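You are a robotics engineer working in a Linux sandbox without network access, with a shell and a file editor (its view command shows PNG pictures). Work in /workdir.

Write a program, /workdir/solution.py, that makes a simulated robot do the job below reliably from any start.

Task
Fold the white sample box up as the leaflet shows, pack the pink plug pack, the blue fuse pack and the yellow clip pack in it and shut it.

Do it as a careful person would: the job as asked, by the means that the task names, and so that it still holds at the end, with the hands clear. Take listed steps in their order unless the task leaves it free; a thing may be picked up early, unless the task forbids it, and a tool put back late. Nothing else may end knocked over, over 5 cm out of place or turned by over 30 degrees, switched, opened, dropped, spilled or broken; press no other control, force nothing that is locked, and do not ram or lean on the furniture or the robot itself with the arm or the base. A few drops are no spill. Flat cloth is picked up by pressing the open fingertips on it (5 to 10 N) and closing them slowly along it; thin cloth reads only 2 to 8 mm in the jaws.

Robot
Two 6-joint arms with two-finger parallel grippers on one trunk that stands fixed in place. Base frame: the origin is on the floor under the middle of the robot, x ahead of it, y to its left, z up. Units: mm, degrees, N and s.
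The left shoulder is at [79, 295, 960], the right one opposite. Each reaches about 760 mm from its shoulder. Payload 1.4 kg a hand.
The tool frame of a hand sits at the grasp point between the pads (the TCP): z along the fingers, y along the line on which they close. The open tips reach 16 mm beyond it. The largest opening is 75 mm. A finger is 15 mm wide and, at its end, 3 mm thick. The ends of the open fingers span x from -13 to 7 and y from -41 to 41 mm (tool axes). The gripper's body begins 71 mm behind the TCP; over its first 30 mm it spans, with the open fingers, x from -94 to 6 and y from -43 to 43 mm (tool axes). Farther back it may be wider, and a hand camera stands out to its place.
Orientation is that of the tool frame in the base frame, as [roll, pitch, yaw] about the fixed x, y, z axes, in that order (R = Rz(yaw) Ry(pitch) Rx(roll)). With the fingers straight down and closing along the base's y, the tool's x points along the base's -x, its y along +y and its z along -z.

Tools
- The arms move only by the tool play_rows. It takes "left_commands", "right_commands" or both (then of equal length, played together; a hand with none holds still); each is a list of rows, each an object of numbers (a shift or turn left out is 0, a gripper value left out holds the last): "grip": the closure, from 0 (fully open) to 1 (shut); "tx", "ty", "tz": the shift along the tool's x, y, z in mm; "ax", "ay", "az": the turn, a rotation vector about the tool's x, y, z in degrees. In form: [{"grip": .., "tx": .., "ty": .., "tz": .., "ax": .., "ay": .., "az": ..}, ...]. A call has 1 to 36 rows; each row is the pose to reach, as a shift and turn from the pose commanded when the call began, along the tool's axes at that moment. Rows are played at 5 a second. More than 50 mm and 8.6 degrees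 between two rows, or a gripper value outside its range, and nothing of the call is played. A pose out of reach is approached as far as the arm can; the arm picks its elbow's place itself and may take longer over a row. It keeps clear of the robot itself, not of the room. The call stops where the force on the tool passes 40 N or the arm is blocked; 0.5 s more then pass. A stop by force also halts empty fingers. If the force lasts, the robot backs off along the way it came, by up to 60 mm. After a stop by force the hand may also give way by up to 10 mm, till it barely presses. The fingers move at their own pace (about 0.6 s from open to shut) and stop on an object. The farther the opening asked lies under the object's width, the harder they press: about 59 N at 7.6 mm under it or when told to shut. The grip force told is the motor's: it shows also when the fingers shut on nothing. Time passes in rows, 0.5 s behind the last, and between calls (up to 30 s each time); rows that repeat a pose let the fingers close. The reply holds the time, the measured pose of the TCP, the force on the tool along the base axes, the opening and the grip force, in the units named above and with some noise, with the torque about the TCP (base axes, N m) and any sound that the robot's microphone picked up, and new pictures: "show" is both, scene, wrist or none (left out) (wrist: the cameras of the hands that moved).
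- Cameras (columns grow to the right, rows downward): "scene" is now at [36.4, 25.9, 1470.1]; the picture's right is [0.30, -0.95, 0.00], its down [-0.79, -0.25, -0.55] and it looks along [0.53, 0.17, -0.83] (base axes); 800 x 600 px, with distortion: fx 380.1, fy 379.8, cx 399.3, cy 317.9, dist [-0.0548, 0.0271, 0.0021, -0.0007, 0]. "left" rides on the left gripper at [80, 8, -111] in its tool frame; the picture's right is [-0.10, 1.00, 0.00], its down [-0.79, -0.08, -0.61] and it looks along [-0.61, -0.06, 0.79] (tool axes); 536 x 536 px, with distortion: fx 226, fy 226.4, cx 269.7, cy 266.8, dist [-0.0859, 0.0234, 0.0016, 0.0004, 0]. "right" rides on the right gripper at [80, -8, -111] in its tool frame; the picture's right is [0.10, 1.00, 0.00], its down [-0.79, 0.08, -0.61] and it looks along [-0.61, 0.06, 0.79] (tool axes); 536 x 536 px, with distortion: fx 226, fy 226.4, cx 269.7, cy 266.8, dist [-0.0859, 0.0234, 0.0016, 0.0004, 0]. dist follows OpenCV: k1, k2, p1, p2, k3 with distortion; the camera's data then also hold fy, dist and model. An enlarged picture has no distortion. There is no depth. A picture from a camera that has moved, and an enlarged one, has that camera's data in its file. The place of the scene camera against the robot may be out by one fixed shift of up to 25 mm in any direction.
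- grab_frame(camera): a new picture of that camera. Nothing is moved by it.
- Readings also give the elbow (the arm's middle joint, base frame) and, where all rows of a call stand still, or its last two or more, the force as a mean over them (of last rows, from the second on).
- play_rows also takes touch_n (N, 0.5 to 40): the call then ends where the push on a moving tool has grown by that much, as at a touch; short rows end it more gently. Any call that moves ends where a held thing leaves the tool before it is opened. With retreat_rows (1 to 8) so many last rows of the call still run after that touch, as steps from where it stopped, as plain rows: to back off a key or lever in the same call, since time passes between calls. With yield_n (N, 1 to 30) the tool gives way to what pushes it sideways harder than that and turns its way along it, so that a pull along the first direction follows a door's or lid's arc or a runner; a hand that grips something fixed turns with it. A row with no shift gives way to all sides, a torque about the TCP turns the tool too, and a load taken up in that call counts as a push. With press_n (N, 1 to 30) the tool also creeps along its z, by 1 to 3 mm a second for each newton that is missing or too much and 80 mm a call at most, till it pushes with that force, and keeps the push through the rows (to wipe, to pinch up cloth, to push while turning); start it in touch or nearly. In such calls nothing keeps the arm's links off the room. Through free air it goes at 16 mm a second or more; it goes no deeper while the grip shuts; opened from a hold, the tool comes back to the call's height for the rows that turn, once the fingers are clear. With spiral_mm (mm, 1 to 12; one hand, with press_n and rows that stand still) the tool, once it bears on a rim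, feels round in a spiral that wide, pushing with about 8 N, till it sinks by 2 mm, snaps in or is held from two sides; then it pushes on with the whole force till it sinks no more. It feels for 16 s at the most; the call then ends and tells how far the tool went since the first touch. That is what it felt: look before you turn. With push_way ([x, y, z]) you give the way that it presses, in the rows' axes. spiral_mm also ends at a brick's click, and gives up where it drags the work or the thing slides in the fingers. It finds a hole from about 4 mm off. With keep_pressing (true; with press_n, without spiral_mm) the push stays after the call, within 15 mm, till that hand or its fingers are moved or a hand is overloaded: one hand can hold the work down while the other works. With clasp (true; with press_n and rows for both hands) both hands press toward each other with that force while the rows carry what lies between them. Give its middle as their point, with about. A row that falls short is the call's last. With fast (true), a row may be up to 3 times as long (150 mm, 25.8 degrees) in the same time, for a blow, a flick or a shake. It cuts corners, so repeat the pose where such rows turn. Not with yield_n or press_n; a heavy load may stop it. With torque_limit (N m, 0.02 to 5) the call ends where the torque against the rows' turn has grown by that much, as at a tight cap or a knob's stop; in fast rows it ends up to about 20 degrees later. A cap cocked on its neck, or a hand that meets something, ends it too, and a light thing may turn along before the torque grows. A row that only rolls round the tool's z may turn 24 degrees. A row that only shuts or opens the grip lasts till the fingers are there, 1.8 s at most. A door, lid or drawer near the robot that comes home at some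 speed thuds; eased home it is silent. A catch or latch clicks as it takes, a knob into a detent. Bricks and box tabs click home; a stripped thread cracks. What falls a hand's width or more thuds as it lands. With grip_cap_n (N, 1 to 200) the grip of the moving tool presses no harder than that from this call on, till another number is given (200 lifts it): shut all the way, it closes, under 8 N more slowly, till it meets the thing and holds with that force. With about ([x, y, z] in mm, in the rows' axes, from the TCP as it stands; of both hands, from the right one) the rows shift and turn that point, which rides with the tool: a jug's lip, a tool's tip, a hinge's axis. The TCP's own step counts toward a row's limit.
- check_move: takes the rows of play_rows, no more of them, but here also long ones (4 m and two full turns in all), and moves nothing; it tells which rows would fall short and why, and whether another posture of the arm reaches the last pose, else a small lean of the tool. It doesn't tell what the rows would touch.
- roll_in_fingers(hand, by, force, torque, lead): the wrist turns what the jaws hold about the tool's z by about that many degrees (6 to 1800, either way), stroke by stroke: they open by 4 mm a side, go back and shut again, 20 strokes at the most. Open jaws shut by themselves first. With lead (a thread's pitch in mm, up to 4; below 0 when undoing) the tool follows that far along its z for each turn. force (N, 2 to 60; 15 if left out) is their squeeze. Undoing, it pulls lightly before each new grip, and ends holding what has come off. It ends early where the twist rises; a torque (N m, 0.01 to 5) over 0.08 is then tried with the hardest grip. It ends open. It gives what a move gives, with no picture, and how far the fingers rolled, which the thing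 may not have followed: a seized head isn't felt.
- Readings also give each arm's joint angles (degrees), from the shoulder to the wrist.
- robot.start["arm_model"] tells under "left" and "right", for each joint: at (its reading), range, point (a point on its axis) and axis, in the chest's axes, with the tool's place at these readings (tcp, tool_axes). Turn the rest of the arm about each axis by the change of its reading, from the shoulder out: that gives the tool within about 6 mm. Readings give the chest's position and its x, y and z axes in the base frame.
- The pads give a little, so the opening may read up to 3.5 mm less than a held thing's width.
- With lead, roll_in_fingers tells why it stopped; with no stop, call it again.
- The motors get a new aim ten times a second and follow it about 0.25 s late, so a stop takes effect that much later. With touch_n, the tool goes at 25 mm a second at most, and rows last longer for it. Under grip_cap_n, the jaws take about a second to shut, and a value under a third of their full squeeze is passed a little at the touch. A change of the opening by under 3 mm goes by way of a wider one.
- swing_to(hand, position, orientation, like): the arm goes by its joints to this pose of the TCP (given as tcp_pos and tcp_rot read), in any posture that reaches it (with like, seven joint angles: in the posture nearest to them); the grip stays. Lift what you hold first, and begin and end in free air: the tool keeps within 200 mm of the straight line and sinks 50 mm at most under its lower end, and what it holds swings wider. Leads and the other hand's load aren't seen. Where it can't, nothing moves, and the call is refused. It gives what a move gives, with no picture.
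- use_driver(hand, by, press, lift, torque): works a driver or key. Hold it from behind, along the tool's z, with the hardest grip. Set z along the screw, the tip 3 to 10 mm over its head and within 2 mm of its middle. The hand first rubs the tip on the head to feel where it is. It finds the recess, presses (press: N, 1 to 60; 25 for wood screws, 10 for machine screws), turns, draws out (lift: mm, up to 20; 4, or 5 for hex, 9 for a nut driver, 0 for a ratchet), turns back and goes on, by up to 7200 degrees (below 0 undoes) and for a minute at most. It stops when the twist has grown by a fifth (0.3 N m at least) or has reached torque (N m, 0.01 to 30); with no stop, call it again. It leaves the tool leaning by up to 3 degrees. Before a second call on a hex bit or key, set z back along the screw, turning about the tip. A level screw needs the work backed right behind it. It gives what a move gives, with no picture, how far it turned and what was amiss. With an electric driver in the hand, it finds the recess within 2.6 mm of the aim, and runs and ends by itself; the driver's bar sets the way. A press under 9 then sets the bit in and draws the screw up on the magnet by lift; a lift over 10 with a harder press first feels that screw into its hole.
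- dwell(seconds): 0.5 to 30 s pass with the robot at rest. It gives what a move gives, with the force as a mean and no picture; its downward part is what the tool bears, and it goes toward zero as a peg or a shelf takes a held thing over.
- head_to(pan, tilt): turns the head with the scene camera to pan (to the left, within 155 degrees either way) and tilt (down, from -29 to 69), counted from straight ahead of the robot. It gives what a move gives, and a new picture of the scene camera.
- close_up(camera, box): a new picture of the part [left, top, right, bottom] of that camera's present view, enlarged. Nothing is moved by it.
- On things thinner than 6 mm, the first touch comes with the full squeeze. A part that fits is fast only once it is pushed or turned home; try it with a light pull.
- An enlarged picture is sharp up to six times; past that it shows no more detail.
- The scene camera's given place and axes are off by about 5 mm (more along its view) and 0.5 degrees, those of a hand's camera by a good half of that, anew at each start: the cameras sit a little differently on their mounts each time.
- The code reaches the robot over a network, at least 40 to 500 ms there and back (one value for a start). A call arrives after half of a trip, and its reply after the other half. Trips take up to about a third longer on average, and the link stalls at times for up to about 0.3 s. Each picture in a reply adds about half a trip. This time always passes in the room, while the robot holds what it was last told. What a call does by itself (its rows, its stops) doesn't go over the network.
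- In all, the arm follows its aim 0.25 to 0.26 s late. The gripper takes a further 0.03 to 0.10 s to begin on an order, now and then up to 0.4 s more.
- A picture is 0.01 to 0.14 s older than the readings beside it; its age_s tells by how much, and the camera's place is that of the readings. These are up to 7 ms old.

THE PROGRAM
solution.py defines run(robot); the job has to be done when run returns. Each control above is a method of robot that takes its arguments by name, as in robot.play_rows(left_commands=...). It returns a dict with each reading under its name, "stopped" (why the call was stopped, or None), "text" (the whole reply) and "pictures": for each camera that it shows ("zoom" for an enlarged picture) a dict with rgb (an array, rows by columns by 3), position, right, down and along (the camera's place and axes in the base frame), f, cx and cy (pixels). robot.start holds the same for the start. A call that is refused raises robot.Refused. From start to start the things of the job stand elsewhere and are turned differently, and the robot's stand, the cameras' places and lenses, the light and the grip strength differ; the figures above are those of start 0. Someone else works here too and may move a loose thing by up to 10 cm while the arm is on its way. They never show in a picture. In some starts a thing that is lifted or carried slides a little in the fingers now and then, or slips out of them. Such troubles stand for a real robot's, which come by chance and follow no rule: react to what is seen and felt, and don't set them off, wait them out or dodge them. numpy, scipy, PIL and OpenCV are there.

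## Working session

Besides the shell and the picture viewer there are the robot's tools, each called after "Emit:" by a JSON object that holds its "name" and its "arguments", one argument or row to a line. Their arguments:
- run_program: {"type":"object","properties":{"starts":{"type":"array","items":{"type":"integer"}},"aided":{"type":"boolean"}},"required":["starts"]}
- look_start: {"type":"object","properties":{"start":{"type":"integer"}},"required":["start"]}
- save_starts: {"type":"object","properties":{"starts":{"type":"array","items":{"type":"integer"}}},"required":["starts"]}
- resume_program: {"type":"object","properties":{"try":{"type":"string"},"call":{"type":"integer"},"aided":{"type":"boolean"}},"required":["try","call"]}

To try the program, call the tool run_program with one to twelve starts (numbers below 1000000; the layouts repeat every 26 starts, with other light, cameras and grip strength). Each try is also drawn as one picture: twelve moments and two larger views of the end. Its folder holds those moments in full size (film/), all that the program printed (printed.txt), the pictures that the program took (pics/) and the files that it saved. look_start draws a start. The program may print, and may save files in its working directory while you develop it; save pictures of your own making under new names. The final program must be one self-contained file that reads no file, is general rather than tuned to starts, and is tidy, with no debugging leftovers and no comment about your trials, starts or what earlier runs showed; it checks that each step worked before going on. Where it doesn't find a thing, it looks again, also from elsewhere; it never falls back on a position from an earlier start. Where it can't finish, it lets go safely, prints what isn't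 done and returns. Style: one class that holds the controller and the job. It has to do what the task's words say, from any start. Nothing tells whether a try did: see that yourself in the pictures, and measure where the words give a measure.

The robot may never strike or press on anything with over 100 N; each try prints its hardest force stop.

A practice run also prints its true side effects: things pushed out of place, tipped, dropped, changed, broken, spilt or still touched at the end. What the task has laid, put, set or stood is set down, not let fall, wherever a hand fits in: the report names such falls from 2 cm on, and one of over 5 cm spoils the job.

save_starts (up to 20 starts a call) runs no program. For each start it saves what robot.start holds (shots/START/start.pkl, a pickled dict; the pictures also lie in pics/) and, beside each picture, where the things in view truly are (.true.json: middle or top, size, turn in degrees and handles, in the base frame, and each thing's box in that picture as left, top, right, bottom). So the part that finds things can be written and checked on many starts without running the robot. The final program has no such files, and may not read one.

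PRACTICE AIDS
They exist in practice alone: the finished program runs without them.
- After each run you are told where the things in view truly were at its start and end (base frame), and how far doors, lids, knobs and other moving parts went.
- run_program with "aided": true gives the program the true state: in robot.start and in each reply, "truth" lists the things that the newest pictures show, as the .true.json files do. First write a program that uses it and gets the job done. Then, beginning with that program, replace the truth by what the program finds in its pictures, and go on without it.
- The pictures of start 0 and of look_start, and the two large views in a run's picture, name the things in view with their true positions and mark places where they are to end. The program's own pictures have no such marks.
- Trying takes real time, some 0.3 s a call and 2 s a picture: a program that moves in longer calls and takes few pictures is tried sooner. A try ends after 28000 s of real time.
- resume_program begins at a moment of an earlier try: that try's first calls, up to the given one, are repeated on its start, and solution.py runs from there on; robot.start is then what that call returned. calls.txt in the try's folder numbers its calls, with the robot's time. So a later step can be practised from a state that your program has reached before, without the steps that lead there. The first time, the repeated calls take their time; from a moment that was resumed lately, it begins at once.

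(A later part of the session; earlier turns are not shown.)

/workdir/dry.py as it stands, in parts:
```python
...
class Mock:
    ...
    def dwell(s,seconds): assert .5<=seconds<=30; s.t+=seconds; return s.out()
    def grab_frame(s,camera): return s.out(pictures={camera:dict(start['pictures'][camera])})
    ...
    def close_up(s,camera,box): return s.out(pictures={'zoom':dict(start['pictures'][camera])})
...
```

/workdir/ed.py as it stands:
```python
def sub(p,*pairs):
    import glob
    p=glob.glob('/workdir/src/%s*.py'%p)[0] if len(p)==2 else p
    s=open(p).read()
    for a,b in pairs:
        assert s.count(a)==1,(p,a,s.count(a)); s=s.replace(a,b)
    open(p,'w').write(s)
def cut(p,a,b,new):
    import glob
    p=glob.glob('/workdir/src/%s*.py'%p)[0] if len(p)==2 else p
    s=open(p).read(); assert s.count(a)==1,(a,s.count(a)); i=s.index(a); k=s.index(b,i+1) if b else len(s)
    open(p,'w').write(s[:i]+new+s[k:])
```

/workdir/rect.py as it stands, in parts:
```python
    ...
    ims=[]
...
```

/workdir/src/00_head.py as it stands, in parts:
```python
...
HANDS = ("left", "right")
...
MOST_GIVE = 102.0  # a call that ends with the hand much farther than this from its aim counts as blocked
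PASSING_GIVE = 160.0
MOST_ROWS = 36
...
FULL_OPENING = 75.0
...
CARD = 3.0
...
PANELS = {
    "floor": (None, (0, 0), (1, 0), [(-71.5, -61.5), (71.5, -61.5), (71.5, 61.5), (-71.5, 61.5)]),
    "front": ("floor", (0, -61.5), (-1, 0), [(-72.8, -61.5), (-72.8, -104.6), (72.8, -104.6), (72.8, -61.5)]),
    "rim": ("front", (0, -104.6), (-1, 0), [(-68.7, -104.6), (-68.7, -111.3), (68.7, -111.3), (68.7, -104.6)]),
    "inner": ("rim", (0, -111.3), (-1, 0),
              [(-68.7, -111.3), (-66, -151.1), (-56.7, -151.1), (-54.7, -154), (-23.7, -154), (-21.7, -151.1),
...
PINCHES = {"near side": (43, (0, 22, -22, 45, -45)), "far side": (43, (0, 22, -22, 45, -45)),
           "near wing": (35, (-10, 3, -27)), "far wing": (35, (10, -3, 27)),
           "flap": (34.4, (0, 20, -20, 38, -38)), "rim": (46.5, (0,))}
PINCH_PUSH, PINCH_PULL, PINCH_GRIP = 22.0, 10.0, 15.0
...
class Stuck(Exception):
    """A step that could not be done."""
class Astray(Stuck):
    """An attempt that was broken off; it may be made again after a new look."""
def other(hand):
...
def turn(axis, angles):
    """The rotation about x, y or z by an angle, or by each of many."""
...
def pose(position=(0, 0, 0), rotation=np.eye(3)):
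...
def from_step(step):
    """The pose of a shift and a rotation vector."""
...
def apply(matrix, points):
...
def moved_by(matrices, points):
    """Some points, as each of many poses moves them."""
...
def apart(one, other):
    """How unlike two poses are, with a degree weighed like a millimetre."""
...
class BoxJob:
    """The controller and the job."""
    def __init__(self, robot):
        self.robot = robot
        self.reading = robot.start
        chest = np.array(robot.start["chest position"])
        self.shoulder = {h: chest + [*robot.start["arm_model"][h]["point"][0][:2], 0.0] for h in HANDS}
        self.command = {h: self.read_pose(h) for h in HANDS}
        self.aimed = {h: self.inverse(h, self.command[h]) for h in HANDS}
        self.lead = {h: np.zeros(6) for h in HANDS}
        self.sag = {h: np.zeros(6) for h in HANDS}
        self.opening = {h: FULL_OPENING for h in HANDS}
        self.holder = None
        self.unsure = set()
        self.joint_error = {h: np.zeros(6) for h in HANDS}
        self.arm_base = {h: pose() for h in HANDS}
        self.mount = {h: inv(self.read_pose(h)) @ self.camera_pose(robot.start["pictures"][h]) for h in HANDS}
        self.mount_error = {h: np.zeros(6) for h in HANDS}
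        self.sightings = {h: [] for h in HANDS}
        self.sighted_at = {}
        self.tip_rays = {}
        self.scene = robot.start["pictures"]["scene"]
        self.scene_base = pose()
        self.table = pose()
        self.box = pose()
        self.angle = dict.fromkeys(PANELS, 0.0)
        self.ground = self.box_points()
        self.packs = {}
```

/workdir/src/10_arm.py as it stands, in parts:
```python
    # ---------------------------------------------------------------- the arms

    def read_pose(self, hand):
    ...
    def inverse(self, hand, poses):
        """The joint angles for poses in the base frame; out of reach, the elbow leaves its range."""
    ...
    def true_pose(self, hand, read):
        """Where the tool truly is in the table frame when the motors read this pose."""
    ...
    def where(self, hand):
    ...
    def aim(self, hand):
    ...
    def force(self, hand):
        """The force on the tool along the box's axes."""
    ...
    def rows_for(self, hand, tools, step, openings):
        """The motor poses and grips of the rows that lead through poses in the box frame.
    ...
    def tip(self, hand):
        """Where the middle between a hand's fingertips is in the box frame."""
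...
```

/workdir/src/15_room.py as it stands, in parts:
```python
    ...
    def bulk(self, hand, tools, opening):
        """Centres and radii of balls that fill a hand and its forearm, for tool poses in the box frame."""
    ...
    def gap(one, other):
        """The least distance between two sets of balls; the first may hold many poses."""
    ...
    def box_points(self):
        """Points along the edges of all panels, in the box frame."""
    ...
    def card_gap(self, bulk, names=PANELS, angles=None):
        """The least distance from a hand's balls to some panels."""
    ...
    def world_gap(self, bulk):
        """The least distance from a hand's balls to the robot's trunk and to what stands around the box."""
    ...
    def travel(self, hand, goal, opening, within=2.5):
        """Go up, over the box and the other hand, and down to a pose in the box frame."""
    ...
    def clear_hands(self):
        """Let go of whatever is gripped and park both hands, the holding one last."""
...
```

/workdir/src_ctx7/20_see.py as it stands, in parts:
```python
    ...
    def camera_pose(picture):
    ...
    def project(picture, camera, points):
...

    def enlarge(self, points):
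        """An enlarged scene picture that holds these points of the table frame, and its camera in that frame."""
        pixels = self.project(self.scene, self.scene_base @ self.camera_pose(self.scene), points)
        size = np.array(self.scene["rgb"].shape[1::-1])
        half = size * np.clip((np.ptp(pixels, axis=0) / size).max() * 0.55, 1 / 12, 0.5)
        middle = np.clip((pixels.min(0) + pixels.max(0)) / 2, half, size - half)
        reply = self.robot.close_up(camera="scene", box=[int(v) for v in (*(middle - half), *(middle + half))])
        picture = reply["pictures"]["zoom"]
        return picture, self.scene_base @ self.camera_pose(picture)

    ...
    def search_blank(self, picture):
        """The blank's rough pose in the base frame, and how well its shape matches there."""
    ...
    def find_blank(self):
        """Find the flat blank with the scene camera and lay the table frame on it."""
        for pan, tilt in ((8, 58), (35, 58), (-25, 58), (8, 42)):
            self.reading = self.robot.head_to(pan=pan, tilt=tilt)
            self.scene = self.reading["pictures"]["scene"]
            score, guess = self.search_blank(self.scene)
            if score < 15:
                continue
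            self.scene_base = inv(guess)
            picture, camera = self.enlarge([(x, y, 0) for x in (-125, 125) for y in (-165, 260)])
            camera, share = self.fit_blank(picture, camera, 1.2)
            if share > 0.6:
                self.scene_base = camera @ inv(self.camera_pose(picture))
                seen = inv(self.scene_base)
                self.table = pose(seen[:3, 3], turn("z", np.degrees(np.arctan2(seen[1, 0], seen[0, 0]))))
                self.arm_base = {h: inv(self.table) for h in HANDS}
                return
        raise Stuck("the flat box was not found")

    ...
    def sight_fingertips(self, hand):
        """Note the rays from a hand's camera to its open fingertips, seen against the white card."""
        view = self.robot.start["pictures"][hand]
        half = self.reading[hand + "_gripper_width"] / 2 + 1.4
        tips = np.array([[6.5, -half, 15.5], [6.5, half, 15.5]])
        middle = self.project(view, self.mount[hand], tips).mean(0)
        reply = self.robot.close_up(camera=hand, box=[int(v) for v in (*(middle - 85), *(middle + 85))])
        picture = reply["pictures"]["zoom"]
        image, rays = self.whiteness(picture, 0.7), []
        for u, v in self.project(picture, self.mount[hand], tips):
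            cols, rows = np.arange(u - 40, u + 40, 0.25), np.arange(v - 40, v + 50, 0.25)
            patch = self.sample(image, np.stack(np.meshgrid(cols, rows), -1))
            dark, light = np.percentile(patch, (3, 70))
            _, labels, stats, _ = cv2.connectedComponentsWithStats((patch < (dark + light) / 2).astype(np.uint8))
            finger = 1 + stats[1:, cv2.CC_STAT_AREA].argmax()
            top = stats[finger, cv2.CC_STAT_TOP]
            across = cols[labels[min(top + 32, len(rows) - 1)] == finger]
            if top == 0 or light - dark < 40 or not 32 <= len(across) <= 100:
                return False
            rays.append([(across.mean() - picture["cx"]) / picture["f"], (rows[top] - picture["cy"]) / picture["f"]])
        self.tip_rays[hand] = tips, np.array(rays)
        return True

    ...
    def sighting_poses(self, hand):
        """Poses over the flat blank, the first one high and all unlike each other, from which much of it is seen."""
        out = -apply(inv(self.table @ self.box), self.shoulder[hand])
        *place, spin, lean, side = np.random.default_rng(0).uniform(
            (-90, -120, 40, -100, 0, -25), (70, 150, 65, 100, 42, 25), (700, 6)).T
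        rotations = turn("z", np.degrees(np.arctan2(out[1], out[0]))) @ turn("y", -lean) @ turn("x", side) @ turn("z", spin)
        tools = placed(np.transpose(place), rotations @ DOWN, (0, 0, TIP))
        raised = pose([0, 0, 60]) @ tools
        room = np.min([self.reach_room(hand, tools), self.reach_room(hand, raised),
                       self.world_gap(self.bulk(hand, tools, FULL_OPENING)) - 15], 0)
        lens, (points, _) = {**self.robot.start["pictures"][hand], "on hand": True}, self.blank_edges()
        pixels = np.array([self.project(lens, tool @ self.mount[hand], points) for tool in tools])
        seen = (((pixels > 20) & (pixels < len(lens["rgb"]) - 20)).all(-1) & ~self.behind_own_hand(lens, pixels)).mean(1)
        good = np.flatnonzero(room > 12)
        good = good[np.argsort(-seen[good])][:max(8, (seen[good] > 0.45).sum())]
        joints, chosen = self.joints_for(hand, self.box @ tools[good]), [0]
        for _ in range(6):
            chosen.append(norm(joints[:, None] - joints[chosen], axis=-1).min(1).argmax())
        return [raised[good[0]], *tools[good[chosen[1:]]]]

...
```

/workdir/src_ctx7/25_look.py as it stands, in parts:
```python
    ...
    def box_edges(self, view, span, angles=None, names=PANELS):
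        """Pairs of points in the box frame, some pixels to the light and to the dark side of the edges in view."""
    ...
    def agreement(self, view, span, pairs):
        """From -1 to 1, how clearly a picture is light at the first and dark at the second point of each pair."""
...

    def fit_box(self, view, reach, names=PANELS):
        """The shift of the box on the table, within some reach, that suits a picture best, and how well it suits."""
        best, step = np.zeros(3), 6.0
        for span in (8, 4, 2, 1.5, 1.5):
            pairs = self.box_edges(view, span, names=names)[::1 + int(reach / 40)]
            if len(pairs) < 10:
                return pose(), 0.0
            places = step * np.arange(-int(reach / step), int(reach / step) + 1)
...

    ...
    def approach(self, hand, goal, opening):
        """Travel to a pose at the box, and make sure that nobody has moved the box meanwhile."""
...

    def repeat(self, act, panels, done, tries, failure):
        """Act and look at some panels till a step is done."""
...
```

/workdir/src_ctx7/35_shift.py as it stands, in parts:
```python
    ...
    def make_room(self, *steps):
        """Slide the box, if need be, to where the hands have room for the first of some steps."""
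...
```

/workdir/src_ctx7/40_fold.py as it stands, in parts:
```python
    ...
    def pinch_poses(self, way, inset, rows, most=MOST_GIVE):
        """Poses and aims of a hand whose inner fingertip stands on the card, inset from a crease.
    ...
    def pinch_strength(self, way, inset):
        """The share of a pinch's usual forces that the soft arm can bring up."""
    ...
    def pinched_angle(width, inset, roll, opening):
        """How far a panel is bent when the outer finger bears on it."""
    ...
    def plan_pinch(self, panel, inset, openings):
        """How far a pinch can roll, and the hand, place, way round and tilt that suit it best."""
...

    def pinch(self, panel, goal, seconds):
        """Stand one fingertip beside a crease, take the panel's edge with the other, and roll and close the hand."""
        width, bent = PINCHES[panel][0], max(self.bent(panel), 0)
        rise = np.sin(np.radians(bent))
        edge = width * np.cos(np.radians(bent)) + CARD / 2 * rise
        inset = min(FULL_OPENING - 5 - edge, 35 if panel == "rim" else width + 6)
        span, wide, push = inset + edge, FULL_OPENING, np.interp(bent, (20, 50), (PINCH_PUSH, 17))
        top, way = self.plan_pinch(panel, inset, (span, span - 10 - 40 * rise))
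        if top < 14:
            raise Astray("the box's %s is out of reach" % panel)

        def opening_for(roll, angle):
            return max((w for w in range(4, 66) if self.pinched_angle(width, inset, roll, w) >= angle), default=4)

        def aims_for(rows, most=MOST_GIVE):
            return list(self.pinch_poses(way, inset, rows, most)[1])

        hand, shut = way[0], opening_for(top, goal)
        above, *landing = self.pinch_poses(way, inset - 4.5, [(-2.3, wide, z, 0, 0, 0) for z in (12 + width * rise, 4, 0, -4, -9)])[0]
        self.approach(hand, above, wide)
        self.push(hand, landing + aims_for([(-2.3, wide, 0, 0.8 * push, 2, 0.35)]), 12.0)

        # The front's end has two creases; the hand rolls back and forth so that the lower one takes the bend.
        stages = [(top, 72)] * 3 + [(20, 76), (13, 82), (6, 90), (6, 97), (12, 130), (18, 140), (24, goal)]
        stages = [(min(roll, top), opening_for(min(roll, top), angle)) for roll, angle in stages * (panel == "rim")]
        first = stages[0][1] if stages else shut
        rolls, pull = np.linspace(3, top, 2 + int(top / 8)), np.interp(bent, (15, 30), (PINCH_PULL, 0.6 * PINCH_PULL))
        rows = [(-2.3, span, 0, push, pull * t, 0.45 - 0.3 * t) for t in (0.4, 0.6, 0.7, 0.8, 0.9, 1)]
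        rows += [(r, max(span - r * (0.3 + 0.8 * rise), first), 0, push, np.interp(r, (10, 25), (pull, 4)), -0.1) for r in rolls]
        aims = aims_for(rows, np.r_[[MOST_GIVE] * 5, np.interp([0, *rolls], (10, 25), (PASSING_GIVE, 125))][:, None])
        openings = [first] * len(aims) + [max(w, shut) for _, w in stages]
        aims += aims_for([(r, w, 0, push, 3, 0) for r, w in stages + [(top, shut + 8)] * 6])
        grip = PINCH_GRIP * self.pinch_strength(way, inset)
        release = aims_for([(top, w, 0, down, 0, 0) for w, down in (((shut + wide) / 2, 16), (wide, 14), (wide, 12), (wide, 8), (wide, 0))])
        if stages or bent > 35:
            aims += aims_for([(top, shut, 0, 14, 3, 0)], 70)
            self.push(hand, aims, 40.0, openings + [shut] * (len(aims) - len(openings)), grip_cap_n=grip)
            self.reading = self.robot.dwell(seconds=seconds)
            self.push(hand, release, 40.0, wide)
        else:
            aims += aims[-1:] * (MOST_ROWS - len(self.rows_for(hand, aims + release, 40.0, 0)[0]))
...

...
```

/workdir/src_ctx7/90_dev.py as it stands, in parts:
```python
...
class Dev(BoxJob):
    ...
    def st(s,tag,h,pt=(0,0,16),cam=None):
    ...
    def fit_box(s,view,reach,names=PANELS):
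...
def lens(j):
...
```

```bash
cd /workdir
cat > /tmp/e.py <<'E'
from ed import *
cut('40','    def pinch(self, panel',None,'''    def pinch(self, panel, goal, seconds):
        """Stand one fingertip beside a crease, take the panel's edge with the other, and roll and close the hand.

        The edge slides up the pad, and lets the jaws close, only once the panel stands steeply between them.
        """
        width, bent = PINCHES[panel][0], max(self.bent(panel), 0)
        rise = np.sin(np.radians(bent))
        edge = width * np.cos(np.radians(bent)) + CARD / 2 * rise
        inset = min(FULL_OPENING - 5 - edge, width + 6)
        span, wide, push = inset + edge, FULL_OPENING, np.interp(bent, (20, 50), (PINCH_PUSH, 17))
        top, way = self.plan_pinch(panel, inset, (span, span - 10 - 40 * rise))
        if top < 14:
            raise Astray("the box's %s is out of reach" % panel)

        def aims_for(rows, most=MOST_GIVE):
            return list(self.pinch_poses(way, inset, rows, most)[1])

        steep = np.degrees(np.arcsin(min(rise + inset / width * np.sin(np.radians(top)), 1)))
        jammed = inset * np.cos(np.radians(top)) + width * np.cos(np.radians(steep))
        shut = max((w for w in range(4, 66) if self.pinched_angle(width, inset, top, w) >= goal), default=4)
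        hand, shut = way[0], max(shut, (jammed - 9) * (steep < 32))
        likely = np.interp(steep, (35, 62), (max(jammed, shut), shut))
        above, *landing = self.pinch_poses(way, inset - 4.5, [(-2.3, wide, z, 0, 0, 0) for z in (12 + width * rise, 4, 0, -4, -9)])[0]
        self.approach(hand, above, wide)
        self.push(hand, landing + aims_for([(-2.3, wide, 0, 0.8 * push, 2, 0.35)]), 12.0)

        rolls, pull = np.linspace(3, top, 2 + int(top / 8)), np.interp(bent, (15, 30), (PINCH_PULL, 0.6 * PINCH_PULL))
        rows = [(-2.3, span, 0, push, pull * t, 0.45 - 0.3 * t) for t in (0.4, 0.6, 0.7, 0.8, 0.9, 1)]
        rows += [(r, max(span - r * (0.3 + 0.8 * rise), likely), 0, push, np.interp(r, (10, 25), (pull, 4)), -0.1) for r in rolls]
        aims = aims_for(rows, np.r_[[MOST_GIVE] * 5, np.interp([0, *rolls], (10, 25), (PASSING_GIVE, 125))][:, None])
        aims += aims_for([(top, max(likely, shut + 8), 0, push, 2, 0)] * 6)
        grip = PINCH_GRIP * self.pinch_strength(way, inset)
        release = aims_for([(top, w, 0, down, 0, 0) for w, down in (((likely + wide) / 2, 16), (wide, 14), (wide, 12), (wide, 8), (wide, 0))])
        if steep > 66:
            self.push(hand, aims + aims_for([(top, shut, 0, 14, 2, 0)], 70), 40.0, shut, grip_cap_n=grip)
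            self.reading = self.robot.dwell(seconds=seconds)
            self.push(hand, release, 40.0, wide)
        else:
            aims += aims[-1:] * (MOST_ROWS - len(self.rows_for(hand, aims + release, 40.0, 0)[0]))
            self.push(hand, aims + release, 40.0, [shut] * len(aims) + [wide] * len(release), grip_cap_n=grip)
        self.push(hand, aims_for([(top - 8, wide, 15, 0, 0, 0), (0, wide, 65, 0, 0, 0)]))

    def bent(self, panel):
        """How far a panel is bent; the narrow rim counts with the inner wall."""
        return self.angle[panel] + (panel == "rim") * self.angle["inner"]

    def bend(self, panel, goal, seconds, enough, *later):
        """Bend a panel toward one angle, for some seconds, till it springs back no farther than to another."""
        def act():
            if self.angle["near side"] >= 45:
                self.make_room(panel, *later)
            self.pinch(panel, goal, seconds)

        self.repeat(act, ["inner" if panel == "rim" else panel], lambda: self.bent(panel) >= enough, 8,
                    "the box's %s would not fold up" % panel)

''')
E
python3 /tmp/e.py; for s in 0 1 3 7 10; do W=110 ./lg runs/071_start$s | grep -v 'cal \|glance' | grep -E 'runs|pinch (near|far)|S=|slide|stopped' | sed -e 's/LOOK t[0-9/]* //' -e 's/^# *//' -e 's/pinch //' | cut -c1-62 | head -24 | paste -sd'|' ; done
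```

```text
runs/071_start0|near side 26 left [-71.5   0. ] (-1, 0)|44 play_rows 102.1 [([0.2, -0.9, 2.3], 56.8), ([0.0, -0.4, -0.|48 0.92 [ 5.4 -0.3  0.1] NS=17/18|near side 26 left [-71.5   0. ] (1, 0)|55 play_rows 126.5 [([0.9, -0.7, -0.1], 50.8), ([0.4, -0.4, 0.|59 0.93 [18.   1.9  3.9] NS=33/35|near side 22 left [-71.5 -22. ] (-1, 0)|70 0.93 [16.5  1.8  3.7] NS=62/64|near side 18 left [-71.5   0. ] (-1, 0)|82 0.83 [15.9  1.8  3.7] NS=75/76|slide [ -50. -105.    6.]|93 0.78 [ -25.9 -104.7   10.5] NS=74/75|far side 30 left [71.5  0. ] (1, 0)|106 0.79 [ -25.  -104.3   10.6] FS=4/3|far side 30 left [71.5  0. ] (1, 0)|118 0.78 [ -27.  -104.7   10.8] FS=34/19|far side 30 left [71.5  0. ] (1, 0)|136 0.73 [ -51.3 -106.8   10.2] FS=33/35|far side 30 left [71.5  0. ] (-1, 0)|146 0.74 [ -51.8 -106.9   10.1] FS=68/68|far side 30 left [71.5  0. ] (-1, 0)|164 0.73 [ -51.8 -106.9   10.1] FS=80/81|182 0.74 [ -51.8 -106.9   10.1] FS=69/70 FBE=95/96
runs/071_start1|near side 30 left [-71.5   0. ] (1, 30)|42 play_rows 118.2 [([1.1, -0.9, 2.1], 49.6), ([-0.2, 0.1, -0.
runs/071_start3|near side 30 left [-71.5   0. ] (1, 15)|47 0.87 [12.3  1.7  2.3] NS=16/18|near side 30 left [-71.5   0. ] (1, 15)|55 0.81 [16.2  2.6  2.7] NS=33/35|near side 30 left [-71.5  22. ] (1, 15)|66 0.84 [16.2  2.8  2.8] NS=56/66|near side 30 left [-71.5  45. ] (1, 15)|76 0.85 [16.2  2.8  2.7] NS=74/76|slide [-20.   0.   0.]|85 0.85 [-1.8  4.   2.9] NS=72/74|far side 30 left [71.5 22. ] (-1, -15)|93 0.86 [-2.1  3.8  2.9] FS=18/16|far side 30 left [71.5 22. ] (-1, -15)|101 0.88 [-21.1   3.8   2.9] FS=39/32|far side 30 left [71.5 45. ] (-1, 0)|111 0.85 [-21.7   4.    3. ] FS=76/76|128 0.75 [-21.7   4.    3. ] FS=4/68 FBE=86/96|143 0.67 [-22.1   3.7   3.2] FS=4/68 FBE=86/96 NS=59/75 NBE=41|160 0.75 [-22.1   3.7   3.2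] FS=4/68 FBE=86/96 NS=74/75 NBE=39|175 0.71 [-22.9   3.6   3.1] FS=4/68 FBE=86/95 NS=60/71 NBE=89|190 0.80 [-20.4   3.5   4.1] FS=39 FFE=9/-2 FBE=86/95|205 play_rows 710.6 [([1.2, 1.0, 1.7], 0.0), ([1.2, 0.6, -1.5]|212 0.76 [-20.8   4.    4. ] FS=39 FFE=9/-0 FBE=86/95
runs/071_start7|near side 30 left [-71.5   0. ] (-1, 15)|49 0.87 [-0.7  0.   0. ] NS=19/20|near side 30 left [-71.5   0. ] (-1, 15)|57 0.89 [-0.4  0.   0.1] NS=63/65|near side 30 left [-71.5   0. ] (-1, 30)|67 0.86 [-0.4  0.   0.1] NS=78/79|far side 30 left [71.5 22. ] (1, -15)|80 0.87 [ 2.9 -1.8 -0.2] FS=2/0|far side 30 left [ 71.5 -22. ] (1, -30)|93 0.87 [ 2.6 -2.4 -0.2] FS=2/0|far side 30 left [71.5 45. ] (1, -15)|104 0.86 [ 8.3 -4.8 -1.7] FS=2|slide [-10.   0.   0.]|115 0.85 [-0.4 -1.3 -1.5] NS=77/78|far side 30 right [71.5  0. ] (1, 30)|125 0.86 [5.5 5.2 0.5] FS=3|slide [-10.   0.   0.]|136 0.85 [-1.2  8.2  0.9] NS=76/77|far side 30 left [71.5 22. ] (1, -15)|149 0.86 [-1.2  7.9  0.9] FS=2/0|far side 30 left [71.5 22. ] (1, -15)|162 0.86 [-1.2  7.7  1. ] FS=5/4
runs/071_start10|near side 30 left [-71.5   0. ] (-1, 0)|48 0.87 [ 3.6  0.3 -0.1] NS=22/23|near side 30 left [-71.5   0. ] (-1, 0)|56 0.87 [ 3.6  0.3 -0.1] NS=68/70|near side 30 left [-71.5   0. ] (-1, 0)|66 0.82 [ 3.6  0.3 -0.1] NS=78/79|far side 30 left [71.5  0. ] (-1, 0)|74 0.85 [ 3.1  0.3 -0.1] FS=32/21|far side 30 left [71.5  0. ] (-1, 0)|85 0.83 [ 2.9  0.3 -0.2] FS=64/64|far side 30 left [71.5  0. ] (-1, 0)|98 0.84 [ 2.6  0.3 -0.2] FS=80/79|110 0.83 [ 2.6  0.3 -0.2] FS=68/68 FBE=93/94|127 0.89 [ 2.6  0.3 -0.2] NS=70/72 NBE=99/99|142 0.88 [ 2.6  0.  -0.1] FS=65/65 FFE=100/98|161 0.88 [2.8 0.  0. ] NS=70/72 NFE=-1/-0|180 0.88 [ 2.6 -0.3  0. ] NS=70/72 NFE=-1/-0|204 0.88 [ 2.6 -0.3  0. ] NS=70/72 NFE=-1/-0|222 0.88 [ 2.6 -0.5  0. ] NS=70/72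 NFE=-1/-0
```

```bash
cd /workdir && cat > /tmp/e.py <<'E'
from ed import *
cut('20','    def enlarge(self, points)','    # ------','''    def camera_place(self, camera, picture):
        """Where the camera that took a picture truly is in the table frame."""
        if camera == "scene":
            return self.scene_base @ self.camera_pose(picture)
        read = self.camera_pose(picture) @ inv(self.mount[camera])
        return self.true_pose(camera, read) @ self.mount[camera] @ from_step(self.mount_error[camera])

    def enlarge(self, points, camera="scene"):
        """An enlarged picture that holds these points of the table frame, and its camera in that frame."""
        whole = self.lens[camera]
        place = self.camera_place(camera, whole) if camera == "scene" else self.where(camera) @ self.mount[camera]
        pixels, size = self.project(whole, place, points), np.array(whole["rgb"].shape[1::-1])
        half = size * np.clip((np.ptp(pixels, axis=0) / size).max() * 0.55, 1 / 12, 0.5)
        middle = np.clip((pixels.min(0) + pixels.max(0)) / 2, half, size - half)
        reply = self.robot.close_up(camera=camera, box=[int(v) for v in (*(middle - half), *(middle + half))])
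        return reply["pictures"]["zoom"], self.camera_place(camera, reply["pictures"]["zoom"])

    def hand_view(self, hand):
        """A picture of a hand's camera, and that camera in the table frame."""
        picture = {**self.robot.grab_frame(camera=hand)["pictures"][hand], "on hand": True}
        return picture, self.camera_place(hand, picture)

''')
sub('20',('''self.scene = self.reading["pictures"]["scene"]
            score, guess = self.search_blank(self.scene)''','''self.lens["scene"] = self.reading["pictures"]["scene"]
            score, guess = self.search_blank(self.lens["scene"])'''),
 ('view = self.robot.start["pictures"][hand]\n        half','half'),('self.project(view, self.mount[hand], tips)','self.project(self.lens[hand], self.mount[hand], tips)'),
 ('{**self.robot.start["pictures"][hand], "on hand": True}','{**self.lens[hand], "on hand": True}'))
sub('00',('self.scene = robot.start["pictures"]["scene"]','self.lens = dict(robot.start["pictures"])'))
cut('25','    def fit_box(self','    def repeat(self','''    def fit_box(self, view, reach, names=PANELS, spans=(8, 4, 2, 1.5, 1.5)):
        """The shift of the box on the table, within some reach, that suits a picture best, and how well it suits."""
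        best, step = np.zeros(3), min(reach, 6.0)
        for span in spans:
            pairs = self.box_edges(view, span, names=names)[::1 + int(reach / 40)]
            if len(pairs) < 10:
                return pose(), 0.0
            places = step * np.arange(-int(reach / step), int(reach / step) + 1)
            tries = best + [[(x, y, a) for x, y in product(places, places)] for a in places[abs(places) < 100]]
            shifts = pose(tries * [1, 1, 0], turn("z", 0.4 * tries[..., 2]))
            scores = np.array([self.agreement(view, span, moved_by(s[:, None], pairs)).mean(1) for s in shifts])
            k = np.unravel_index((scores - 0.015 * np.log1p(norm(tries, axis=-1))).argmax(), scores.shape)
            best, reach, step = tries[k], step, step / 2.2
        return shifts[k], scores[k]

    def fit_angle(self, views, name, low, high):
        """Set a panel to the angle between two that suits some pictures best."""
        for span, step in ((2.5, 3.0), (1.5, 0.75)):
            angles = np.arange(low, high + 0.1, step)
            scores = [sum((self.agreement(v, span, self.box_edges(v, span, {name: a})) - 0.25).sum() for v in views)
                      for a in angles]
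            self.angle[name] = angles[np.argmax(scores - 0.02 * abs(angles - self.angle[name]))]
            low, high = self.angle[name] - 3, self.angle[name] + 3

    @staticmethod
    def rides_on(name, panels):
        return name is not None and (name in panels or BoxJob.rides_on(PANELS[name][0], panels))

    def spot_box(self, camera, names):
        """An enlarged view of the box and how far the box seems shifted in it; None if it isn't seen."""
        for margin, reach in ((15, 24), (130, 132)):
            around = [apply(self.box, self.box_points()) + (x, y, 0) for x in (-margin, margin) for y in (-margin, margin)]
            view = self.enlarge(np.vstack(around), camera)
            shift, score = self.fit_box(view, reach, names)
            if score > 0.5:
                return view, shift
        return None

    def read_angles(self, views, panels):
        """See how far a panel is folded, and others that may have given a little."""
        for name in panels[1:]:
            self.fit_angle(views, name, self.angle[name] - 21, self.angle[name] + 21)
        self.fit_angle(views, panels[0], -6, 126)
        for name in panels[::-1] * (len(panels) > 1):
            self.fit_angle(views, name, self.angle[name] - 6, self.angle[name] + 6)

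    def look(self, *panels):
        """Park the hands, and see where the box is and, from two sides, how far some of its panels are folded."""
        self.clear_hands()
        steady = [n for n in PANELS if not self.rides_on(n, panels)]
        ahead = self.spot_box("scene", steady)
        if ahead is None:
            raise Stuck("the box was lost from sight")
        self.box = self.box @ ahead[1]
        if panels:
            views, aside = [ahead[0]], self.spot_box(HANDS[PANELS[panels[0]][1][1] < 0], steady)
            if aside:
                (picture, camera), shift = aside
                views.append((picture, self.box @ inv(self.box @ shift) @ camera))
            self.read_angles(views, panels)

    def approach(self, hand, goal, opening):
        """Travel to a pose at the box, and make sure that nobody has moved the box meanwhile."""
        self.travel(hand, goal, opening)
        shift, score = self.fit_box(self.hand_view(hand), 3, spans=(3, 2, 1.5))
        if score < 0.4 or apart(goal, shift @ goal) > 7:
            before = self.box
            self.look()
            if apart(before, self.box) > 3:
                raise Astray("the box has moved")
            self.travel(hand, goal, opening)

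''')
E
python3 /tmp/e.py; cat vt.py | head -30; grep -n "scene\b" src/90_dev.py rect.py | cut -c1-140; ls runs/071_start5/pics | head -8; ls runs/071_start5/pics | wc -l; head -3 runs/071_start5/calls.txt | cut -c1-200
```

```text
import glob,pickle,sys,time
open('/workdir/core.py','w').write(''.join(open(p).read() for p in sorted(glob.glob('/workdir/src/[0-8]*.py'))))
from core import *
np.set_printoptions(precision=1,suppress=True,linewidth=200)
def short(n): return ''.join(w[0] for w in n.split()).upper() if ' ' in n else n
def mk(state):
    j=BoxJob.__new__(BoxJob); j.__dict__.update(state); return j
def draw(j,view,f=None,span=1.5):
    im=np.ascontiguousarray(view[0]['rgb'][...,::-1]); P=j.box_edges(view,span)
    for u in j.project(view[0],view[1],apply(j.box,P.mean(1))): cv2.circle(im,(int(u[0]*16),int(u[1]*16)),20,(0,0,255),-1,cv2.LINE_AA,4)
    if f: cv2.imwrite(f,im)
    return im
if __name__=='__main__':
  for f in sorted(glob.glob(sys.argv[1]))[::int(sys.argv[2])]:
    d=pickle.load(open(f,'rb')); j=mk(d.get('state',{})); pic=dict(d['pic']); pic['on hand']=d.get('hand')!='scene'
    j.box=d['tbox']@pose([9,-7,0],turn('z',3)); j.angle=dict(d['tangle']); panels=list(d['panels']) or ['near side','far side','near back ear','far back ear']
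    for n in panels: j.angle[n]=d['angle'][n]
    t=time.time(); view=pic,d['cam']; ok=j.read_box(view,panels); t=time.time()-t
    print(f[5:8],f[-7:-4],d.get('hand'),ok,'%.1fs'%t,'%.2f'%j.fit_box(view,6)[1],to_step(inv(d['tbox'])@j.box)[[0,1,5]],' '.join('%s %.0f/%.0f'%(short(n),j.angle[n],d['tangle'][n]) for n in panels))
    draw(j,view,'/tmp/v_%s_%s.jpg'%(f[5:8],f[-7:-4]))
src/90_dev.py:31:            s.scene['rgb']=np.zeros((600,800,3),np.uint8)
src/90_dev.py:36:        d['scene']={k:v for k,v in s.scene.items() if k!='rgb'}
rect.py:11:        j=job(s); p=j.scene; cam=j.scene_base@j.camera_pose(p)
000_left.json
000_left.png
000_right.json
000_right.png
000_scene.json
000_scene.png
003_scene.json
003_scene.png
182
1 1.8 s swing_to
2 3.7 s swing_to
3 5.2 s head_to
```

```bash
cd /workdir && cat > st.py <<'E'
import glob
open('/workdir/core.py','w').write(''.join(open(p).read() for p in sorted(glob.glob('/workdir/src/[0-8]*.py'))))
from core import *
import pickle,re,json,time,sys
np.set_printoptions(precision=1,suppress=True,linewidth=200)
def short(n): return ''.join(w[0] for w in n.split()).upper() if ' ' in n else n
def states(d):
    g=open(d+'/states.pkl','rb'); o={}
    try:
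        while True:
            k,s=pickle.load(g); o[k]=s
    except (EOFError,pickle.UnpicklingError): return o
def load(s,cls=BoxJob):
    j=cls.__new__(cls); j.__dict__.update(pickle.loads(s) if isinstance(s,bytes) else s); j.reading=j.saved_reading; return j
def at(d,n,cls=BoxJob):
    S=states(d); return load(S[max(k for k in S if k<=n)],cls)
def pic(d,n):
    f=glob.glob(f'{d}/pics/{n:03d}_*.png')[0]; p=json.load(open(f[:-3]+'json')); p['rgb']=cv2.imread(f)[...,::-1]; return p,f.split('_')[-1][:-4]
def draw(j,view,f=None,span=1.5):
    im=np.ascontiguousarray(view[0]['rgb'][...,::-1]); P=j.box_edges(view,span)
    for u in j.project(view[0],view[1],apply(j.box,P.mean(1))): cv2.circle(im,(int(u[0]*16),int(u[1]*16)),20,(0,0,255),-1,cv2.LINE_AA,4)
    if f: cv2.imwrite(f,im)
    return im
E
cat > /tmp/g.py <<'E'
from st import *
rng=np.random.default_rng(0); R=[]
for s in (0,3,5,10):
    d=f'/workdir/runs/071_start{s}'; S=states(d)
    for m in re.finditer(r'# (\d+) +glance (\S+)',open(d+'/log.txt').read()):
        n=int(m[1]); j=load(S[max(k for k in S if k<=n)]); p,h=pic(d,n); p['on hand']=True; v=p,j.camera_place(h,p); B=j.box; goal=inv(B)@j.where(h); r=[s,n,float(m[2])]
        for D in (0,10,25,60):
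            a=rng.uniform(0,7); j.box=B@pose([D*np.cos(a),D*np.sin(a),0]); sh,sc=j.fit_box(v,3,spans=(3,2,1.5)); r+=[sc,apart(goal,sh@goal)]
        R.append(r)
R=np.array(R); np.set_printoptions(precision=2); print(len(R))
for k in range(4): print(np.percentile(R[:,3+2*k],(0,5,25,50,75,95,100)),np.percentile(R[:,4+2*k],(0,5,25,50,75,95,100)),((R[:,3+2*k]<.4)|(R[:,4+2*k]>7)).mean(),((R[:,3+2*k]<.5)|(R[:,4+2*k]>6)).mean())
E
python3 /tmp/g.py
```

```text
Traceback (most recent call last):
  File "/tmp/g.py", line 6, in <module>
    n=int(m[1]); j=load(S[max(k for k in S if k<=n)]); p,h=pic(d,n); p['on hand']=True; v=p,j.camera_place(h,p); B=j.box; goal=inv(B)@j.where(h); r=[s,n,float(m[2])]
                                                           ~~~^^^^^
  File "/workdir/st.py", line 18, in pic
    f=glob.glob(f'{d}/pics/{n:03d}_*.png')[0]; p=json.load(open(f[:-3]+'json')); p['rgb']=cv2.imread(f)[...,::-1]; return p,f.split('_')[-1][:-4]
      ~~~~~~~~~~~~~~~~~~~~~~~~~~~~~~~~~~~~^^^
IndexError: list index out of range
```

```bash
cd /workdir && ls runs/071_start5/pics | grep png | paste -sd' ' | cut -c1-700; sed -i 's/^        n=int(m\[1\]); j=/        n=int(m[1])\n        if not glob.glob(f"{d}\/pics\/{n:03d}_*"): continue\n        j=/' /tmp/g.py; python3 /tmp/g.py
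```

```text
000_left.png 000_right.png 000_scene.png 003_scene.png 004_zoom.png 005_zoom.png 008_left.png 011_left.png 012_zoom.png 016_left.png 019_left.png 022_left.png 025_left.png 028_left.png 030_zoom.png 034_right.png 037_right.png 040_right.png 041_zoom.png 044_right.png 047_right.png 049_right.png 052_right.png 056_zoom.png 059_left.png 064_left.png 067_zoom.png 069_left.png 075_left.png 077_zoom.png 080_left.png 085_left.png 087_zoom.png 090_left.png 097_left.png 099_zoom.png 102_left.png 107_left.png 110_zoom.png 113_left.png 118_left.png 120_zoom.png 122_left.png 127_left.png 130_zoom.png 133_left.png 135_zoom.png 144_left.png 146_zoom.png 148_left.png 151_zoom.png 159_left.png 161_zoom.png 1Traceback (most recent call last):
  File "/tmp/g.py", line 8, in <module>
    j=load(S[max(k for k in S if k<=n)]); p,h=pic(d,n); p['on hand']=True; v=p,j.camera_place(h,p); B=j.box; goal=inv(B)@j.where(h); r=[s,n,float(m[2])]
                                                                               ~~~~~~~~~~~~~~^^^^^
  File "/workdir/core.py", line 523, in camera_place
    read = self.camera_pose(picture) @ inv(self.mount[camera])
                                           ~~~~~~~~~~^^^^^^^^
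KeyError: 'zoom'
```

```bash
cd /workdir && python3 - <<'E'
from ed import *
cut('/workdir/st.py','def pic(','def draw','''def pic(d,n):
    C=[int(l.split()[0]) for l in open(d+'/log.txt') if re.match(r'\\d+ (grab_frame|close_up|head_to)',l)]; F=sorted(glob.glob(d+'/pics/*.png'),key=lambda f:int(f.split('/')[-1].split('_')[0]))
    f=F[-len(C):][C.index(n)]; p=json.load(open(f[:-3]+'json')); p['rgb']=cv2.imread(f)[...,::-1]; return p,f.split('_')[-1][:-4]
''')
E
sed -i '/if not glob/d' /tmp/g.py; python3 /tmp/g.py
```

```text
72
[0.   0.   0.53 0.69 0.81 0.91 0.95] [0.   0.   0.89 1.46 2.28 4.43 6.  ] 0.09722222222222222 0.1527777777777778
[0.   0.   0.2  0.35 0.58 0.78 0.86] [ 0.    0.    4.21  7.1   8.41  9.95 13.44] 0.9305555555555556 1.0
[-0.06 -0.    0.04  0.11  0.21  0.45  0.56] [ 0.    0.    1.99  4.56  7.21  9.84 12.58] 0.9583333333333334 1.0
[-0.05 -0.01  0.03  0.08  0.13  0.27  0.42] [ 0.    0.    1.76  4.31  6.53 11.49 13.56] 0.9861111111111112 1.0
```

```bash
cd /workdir && python3 - <<'E'
from ed import *
sub('25',('if score < 0.4 or apart(goal, shift @ goal) > 7:','if score < 0.5 or apart(goal, shift @ goal) > 6:'))
E
cat > /tmp/g.py <<'E'
from st import *
for s in (0,3,5,10):
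    d=f'/workdir/runs/071_start{s}'; S=states(d); L=open(d+'/log.txt').read()
    for m in re.finditer(r'^(\d+) dwell',L,re.M):
        n=int(m[1]); j=load(S[max(k for k in S if k<=n)])
        if not j.holder: continue
        h=other(j.holder); T=inv(j.box)@j.where(h); t=j.tip(h); a=apply(inv(j.box)@j.aim(h),(0,0,16))
        ear=('far' if t[0]>0 else 'near')+(' back' if t[1]>0 else ' front')+' ear'; b=j.bulk(h,T,0)
        A=np.arange(0,175); g=np.array([j.card_gap(b,[ear],{ear:x}) for x in A]); lk=re.search(r'LOOK.*?\] (.*)',L[m.end():])[1]
        print(s,n,short(ear),h[0],'tip',t,'aim-tip',a-t,'z',T[:3,2],'ang',A[g<0].max(initial=0),'low %.0f'%(b[0][:,2]-b[1]).min(),'F',j.force(h).round(),'hold',j.tip(j.holder)[:2].round(),re.findall(short(ear)+r'=\S+',lk))
E
python3 /tmp/g.py
```

```text
0 176 FBE l tip [60.9 29.1 24.5] aim-tip [1.8 0.2 0.6] z [-0.1 -0.2 -1. ] ang 166 low 23 F [2. 1. 0.] hold [ -3. -42.] ['FBE=95/96']
0 190 NBE l tip [-66.1  29.7  16.7] aim-tip [-6.9 -2.3 -0. ] z [ 0.2 -0.1 -1. ] ang 174 low 16 F [ 1.  2. -0.] hold [  2. -36.] ['NBE=96/97']
0 210 FFE r tip [ 59.6 -40.4  25.9] aim-tip [3.3 7.2 1.8] z [-0.1  0.6 -0.8] ang 172 low 24 F [-4. -6.  1.] hold [-0. 35.] ['FFE=92/90']
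0 225 NFE r tip [-119.2  -81.9    5.5] aim-tip [-0.4  1.   1.6] z [ 0.3  0.3 -0.9] ang 0 low 4 F [ 1. -0.  2.] hold [ 0. 35.] ['NFE=80/15']
3 122 FBE l tip [63.3 31.3 24.4] aim-tip [ 3.1 -4.3  0.6] z [-0.2 -0.2 -1. ] ang 162 low 23 F [-2.  1. -1.] hold [ -1. -35.] ['FBE=86/96']
3 137 NBE l tip [-58.1  73.5  16.9] aim-tip [  5.6 -36.4   8.8] z [ 0.2 -0.1 -1. ] ang 174 low 16 F [-1.  9.  2.] hold [ -5. -80.] ['NBE=41/40']
3 153 NFE r tip [ -87.5 -153.6  142.6] aim-tip [-0.1  1.4  0.1] z [ 0.4 -0.2 -0.9] ang 0 low 142 F [ 1. -0.  1.] hold [ -5. -45.] []
3 169 NBE l tip [-50.8  64.   22.8] aim-tip [ -0.5 -26.7   2.5] z [ 0.2 -0.1 -1. ] ang 174 low 22 F [-1.  8.  4.] hold [ -5. -79.] ['NBE=89/91']
3 184 FFE r tip [ 78.8 -27.3   9.6] aim-tip [-0.9  1.1 -2.6] z [ 0.8  0.  -0.6] ang 172 low 7 F [-3. -1.  2.] hold [  5. 130.] ['FFE=9/-2']
3 204 FFE r tip [ 67.  -25.   16.2] aim-tip [ 1.1 -0.5  2.9] z [ 0.8  0.  -0.6] ang 162 low 14 F [-2. -1.  1.] hold [ -4. 129.] ['FFE=9/-0']
5 133 FBE l tip [63.6 31.2 23.4] aim-tip [ 1.5 -2.7  2.1] z [-0.1 -0.2 -1. ] ang 168 low 22 F [-3.  1.  1.] hold [ -2. -40.] ['FBE=96/97']
5 150 NBE l tip [-63.6  35.9  17.3] aim-tip [-3.6 -3.6  2. ] z [ 0.2 -0.1 -1. ] ang 172 low 17 F [0. 2. 0.] hold [  1. -85.] ['NBE=100/100']
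5 165 FFE r tip [ 64.2 -31.9  27.2] aim-tip [ 1.1  0.5 -1.7] z [ 0.4  0.7 -0.6] ang 157 low 25 F [-3. -2.  2.] hold [-2. 38.] ['FFE=98/96']
5 177 NFE r tip [-47.1 -67.8  26.3] aim-tip [-8.4 30.8 -2.3] z [ 0.3  0.2 -0.9] ang 110 low 24 F [-0. -7.  3.] hold [-0. 36.] ['NFE=45/44']
5 191 NFE r tip [-48.7 -54.7  25. ] aim-tip [-3.7 18.  -2.3] z [ 0.2  0.1 -1. ] ang 174 low 24 F [-0. -5.  4.] hold [ 1. 34.] ['NFE=92/90']
10 104 FBE l tip [61.8 31.1 24.3] aim-tip [ 2.3 -2.2  0.5] z [-0.1 -0.2 -1. ] ang 165 low 23 F [-2.  2. -0.] hold [ -0. -41.] ['FBE=93/94']
10 121 NBE l tip [-65.7  30.5  18.1] aim-tip [-5.  -2.2 -0.6] z [ 0.1 -0.2 -1. ] ang 174 low 16 F [ 1.  1. -0.] hold [  3. -35.] ['NBE=99/99']
10 136 FFE r tip [ 69.2 -33.2  28.9] aim-tip [-1.7  2.3 -2.4] z [ 0.4  0.7 -0.5] ang 164 low 26 F [-1. -1.  1.] hold [-5. 34.] ['FFE=100/98']
10 154 NFE l tip [-61.4 -21.6 112. ] aim-tip [-0.5  0.7  0.1] z [ 0.4  0.1 -0.9] ang 0 low 111 F [1. 2. 0.] hold [-1. 44.] ['NFE=-1/-0']
10 173 NFE l tip [-61.8 -22.4 113.2] aim-tip [-0.5  0.3  0.2] z [ 0.4  0.1 -0.9] ang 0 low 112 F [-0.  0. -0.] hold [ 2. 45.] ['NFE=-1/-0']
10 197 NFE l tip [-59.9 -23.1 114.1] aim-tip [-0.2 -0.1 -0.1] z [ 0.4  0.1 -0.9] ang 0 low 113 F [0. 0. 0.] hold [-1. 44.] ['NFE=-1/-0']
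10 215 NFE l tip [-63.4 -21.9 112.4] aim-tip [-0.1  0.1 -0.2] z [ 0.4  0.1 -0.9] ang 0 low 111 F [-0.  1.  1.] hold [ 1. 44.] ['NFE=-1/-0']
```

```bash
cd /workdir && cat > /tmp/g.py <<'E'
from st import *
for s,n in ((3,137),(3,169),(5,177),(5,191),(5,150),(10,121),(0,190),(10,154),(3,153)):
    d=f'/workdir/runs/071_start{s}'; j=at(d,n); j0=at(d,n-2); j1=at(d,n+1); h=other(j.holder); T=inv(j.box)@j.where(h); b=j.bulk(h,T,0); H=j.holder
    print(s,n,'gap %.0f world %.0f'%(j.gap(b,j.bulk(H,inv(j.box)@j.where(H),0)),j.world_gap(b)),'x',T[:3,0],'holderF',j0.force(H).round(),j.force(H).round(),'q',j.inverse(h,j.read_pose(h)).round(),'start tip',j0.tip(h), 'side',j.angle['near side'])
E
python3 /tmp/g.py; grep -E '^(13[67]|16[89]|17[67]) ' runs/071_start3/log.txt | cut -c1-120;  grep -E '^(17[67]|19[01]) ' runs/071_start5/log.txt | cut -c1-120
```

```text
3 137 gap 51 world 46 x [0.9 0.4 0.1] holderF [-1.  0. 15.] [ 1. -0. 15.] q [-33.  27. 123.  22.  -4. 100.] start tip [-93.9  88.1  51.2] side 72.0
3 169 gap 44 world 50 x [0.9 0.4 0.1] holderF [-2.  0. 16.] [-1.  0. 15.] q [-33.  26. 123.  20.  -5. 101.] start tip [-93.4  89.8  51.5] side 73.5
5 177 gap 76 world 44 x [ 0.9 -0.4  0.2] holderF [ 1. -1. 15.] [ 2. -0. 14.] q [  58.   43.   97.   21.    4. -109.] start tip [-93.1 -88.4  50.7] side 69.75
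5 191 gap 50 world 53 x [ 0.9 -0.4  0.1] holderF [ 1. -1. 16.] [ 1. -1. 16.] q [  58.   48.   84.   35.    2. -110.] start tip [-93.9 -87.8  51.6] side 75.0
5 150 gap 40 world 64 x [-0.5 -0.9 -0. ] holderF [-0. -0. 15.] [ 0. -0. 16.] q [-13.  14. 141.  12.  -2. -81.] start tip [-103.8   85.7   49.4] side 75.75
10 121 gap 42 world 45 x [ 0.2 -1.   0.3] holderF [ 1.  2. 15.] [ 0.  1. 15.] q [ -9.  20. 138.  20.  15. -99.] start tip [-91.4  87.6  52.2] side 78.0
0 190 gap 39 world 43 x [ 0.2 -1.   0.1] holderF [-0. -1. 16.] [ 1. -0. 15.] q [-13.  18. 138.  10.   5. -96.] start tip [-91.6  88.5  51.9] side 73.5
10 154 gap 34 world 89 x [-0.4  0.9 -0.1] holderF [-1.  2. 13.] [-0.  1. 13.] q [-46.  12. 118.  41. -15.  33.] start tip [-61.3 -21.5 112.1] side 70.5
3 153 gap 11 world 168 x [-0.4 -0.9  0. ] holderF [-0. -0. 14.] [ 0. -1. 14.] q [ 42.  28.  93.  38.  19. -49.] start tip [ -87.2 -154.2  142.8] side 59.25
136 play_rows 446.5 [([-4.2, 7.5, 1.5], 0.0), ([0.7, 0.2, 15.1], 0.0)] [] 
137 dwell 455.3 [([-3.1, 4.7, 1.6], 0.0), ([0.5, -0.3, 15.8], 0.0)] [] 
168 play_rows 568.4 [([-4.2, 6.5, 3.6], 0.0), ([-1.1, -0.2, 15.2], 0.0)] [] 
169 dwell 577.2 [([-1.0, 2.2, 1.8], 0.0), ([-1.7, -2.8, 16.6], 0.0)] [] 
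176 play_rows 607.0 [([1.1, 0.7, 0.8], 0.0), ([0.0, -1.0, -0.8], 0.0)] [] 
177 grab_frame None [] ['taken'] 
176 play_rows 614.4 [([2.1, -0.1, 13.6], 0.0), ([1.0, -6.9, 3.3], 0.0)] [] 
177 dwell 623.4 [([1.8, -0.3, 15.0], 0.0), ([-0.1, -7.5, 3.6], 0.0)] [] 
190 play_rows 666.8 [([1.0, -1.2, 15.6], 0.3), ([0.9, -4.9, 3.6], 0.0)] [] 
191 dwell 675.8 [([1.3, 0.1, 15.0], 0.3), ([0.0, -3.7, 1.8], 0.0)] [] 
```

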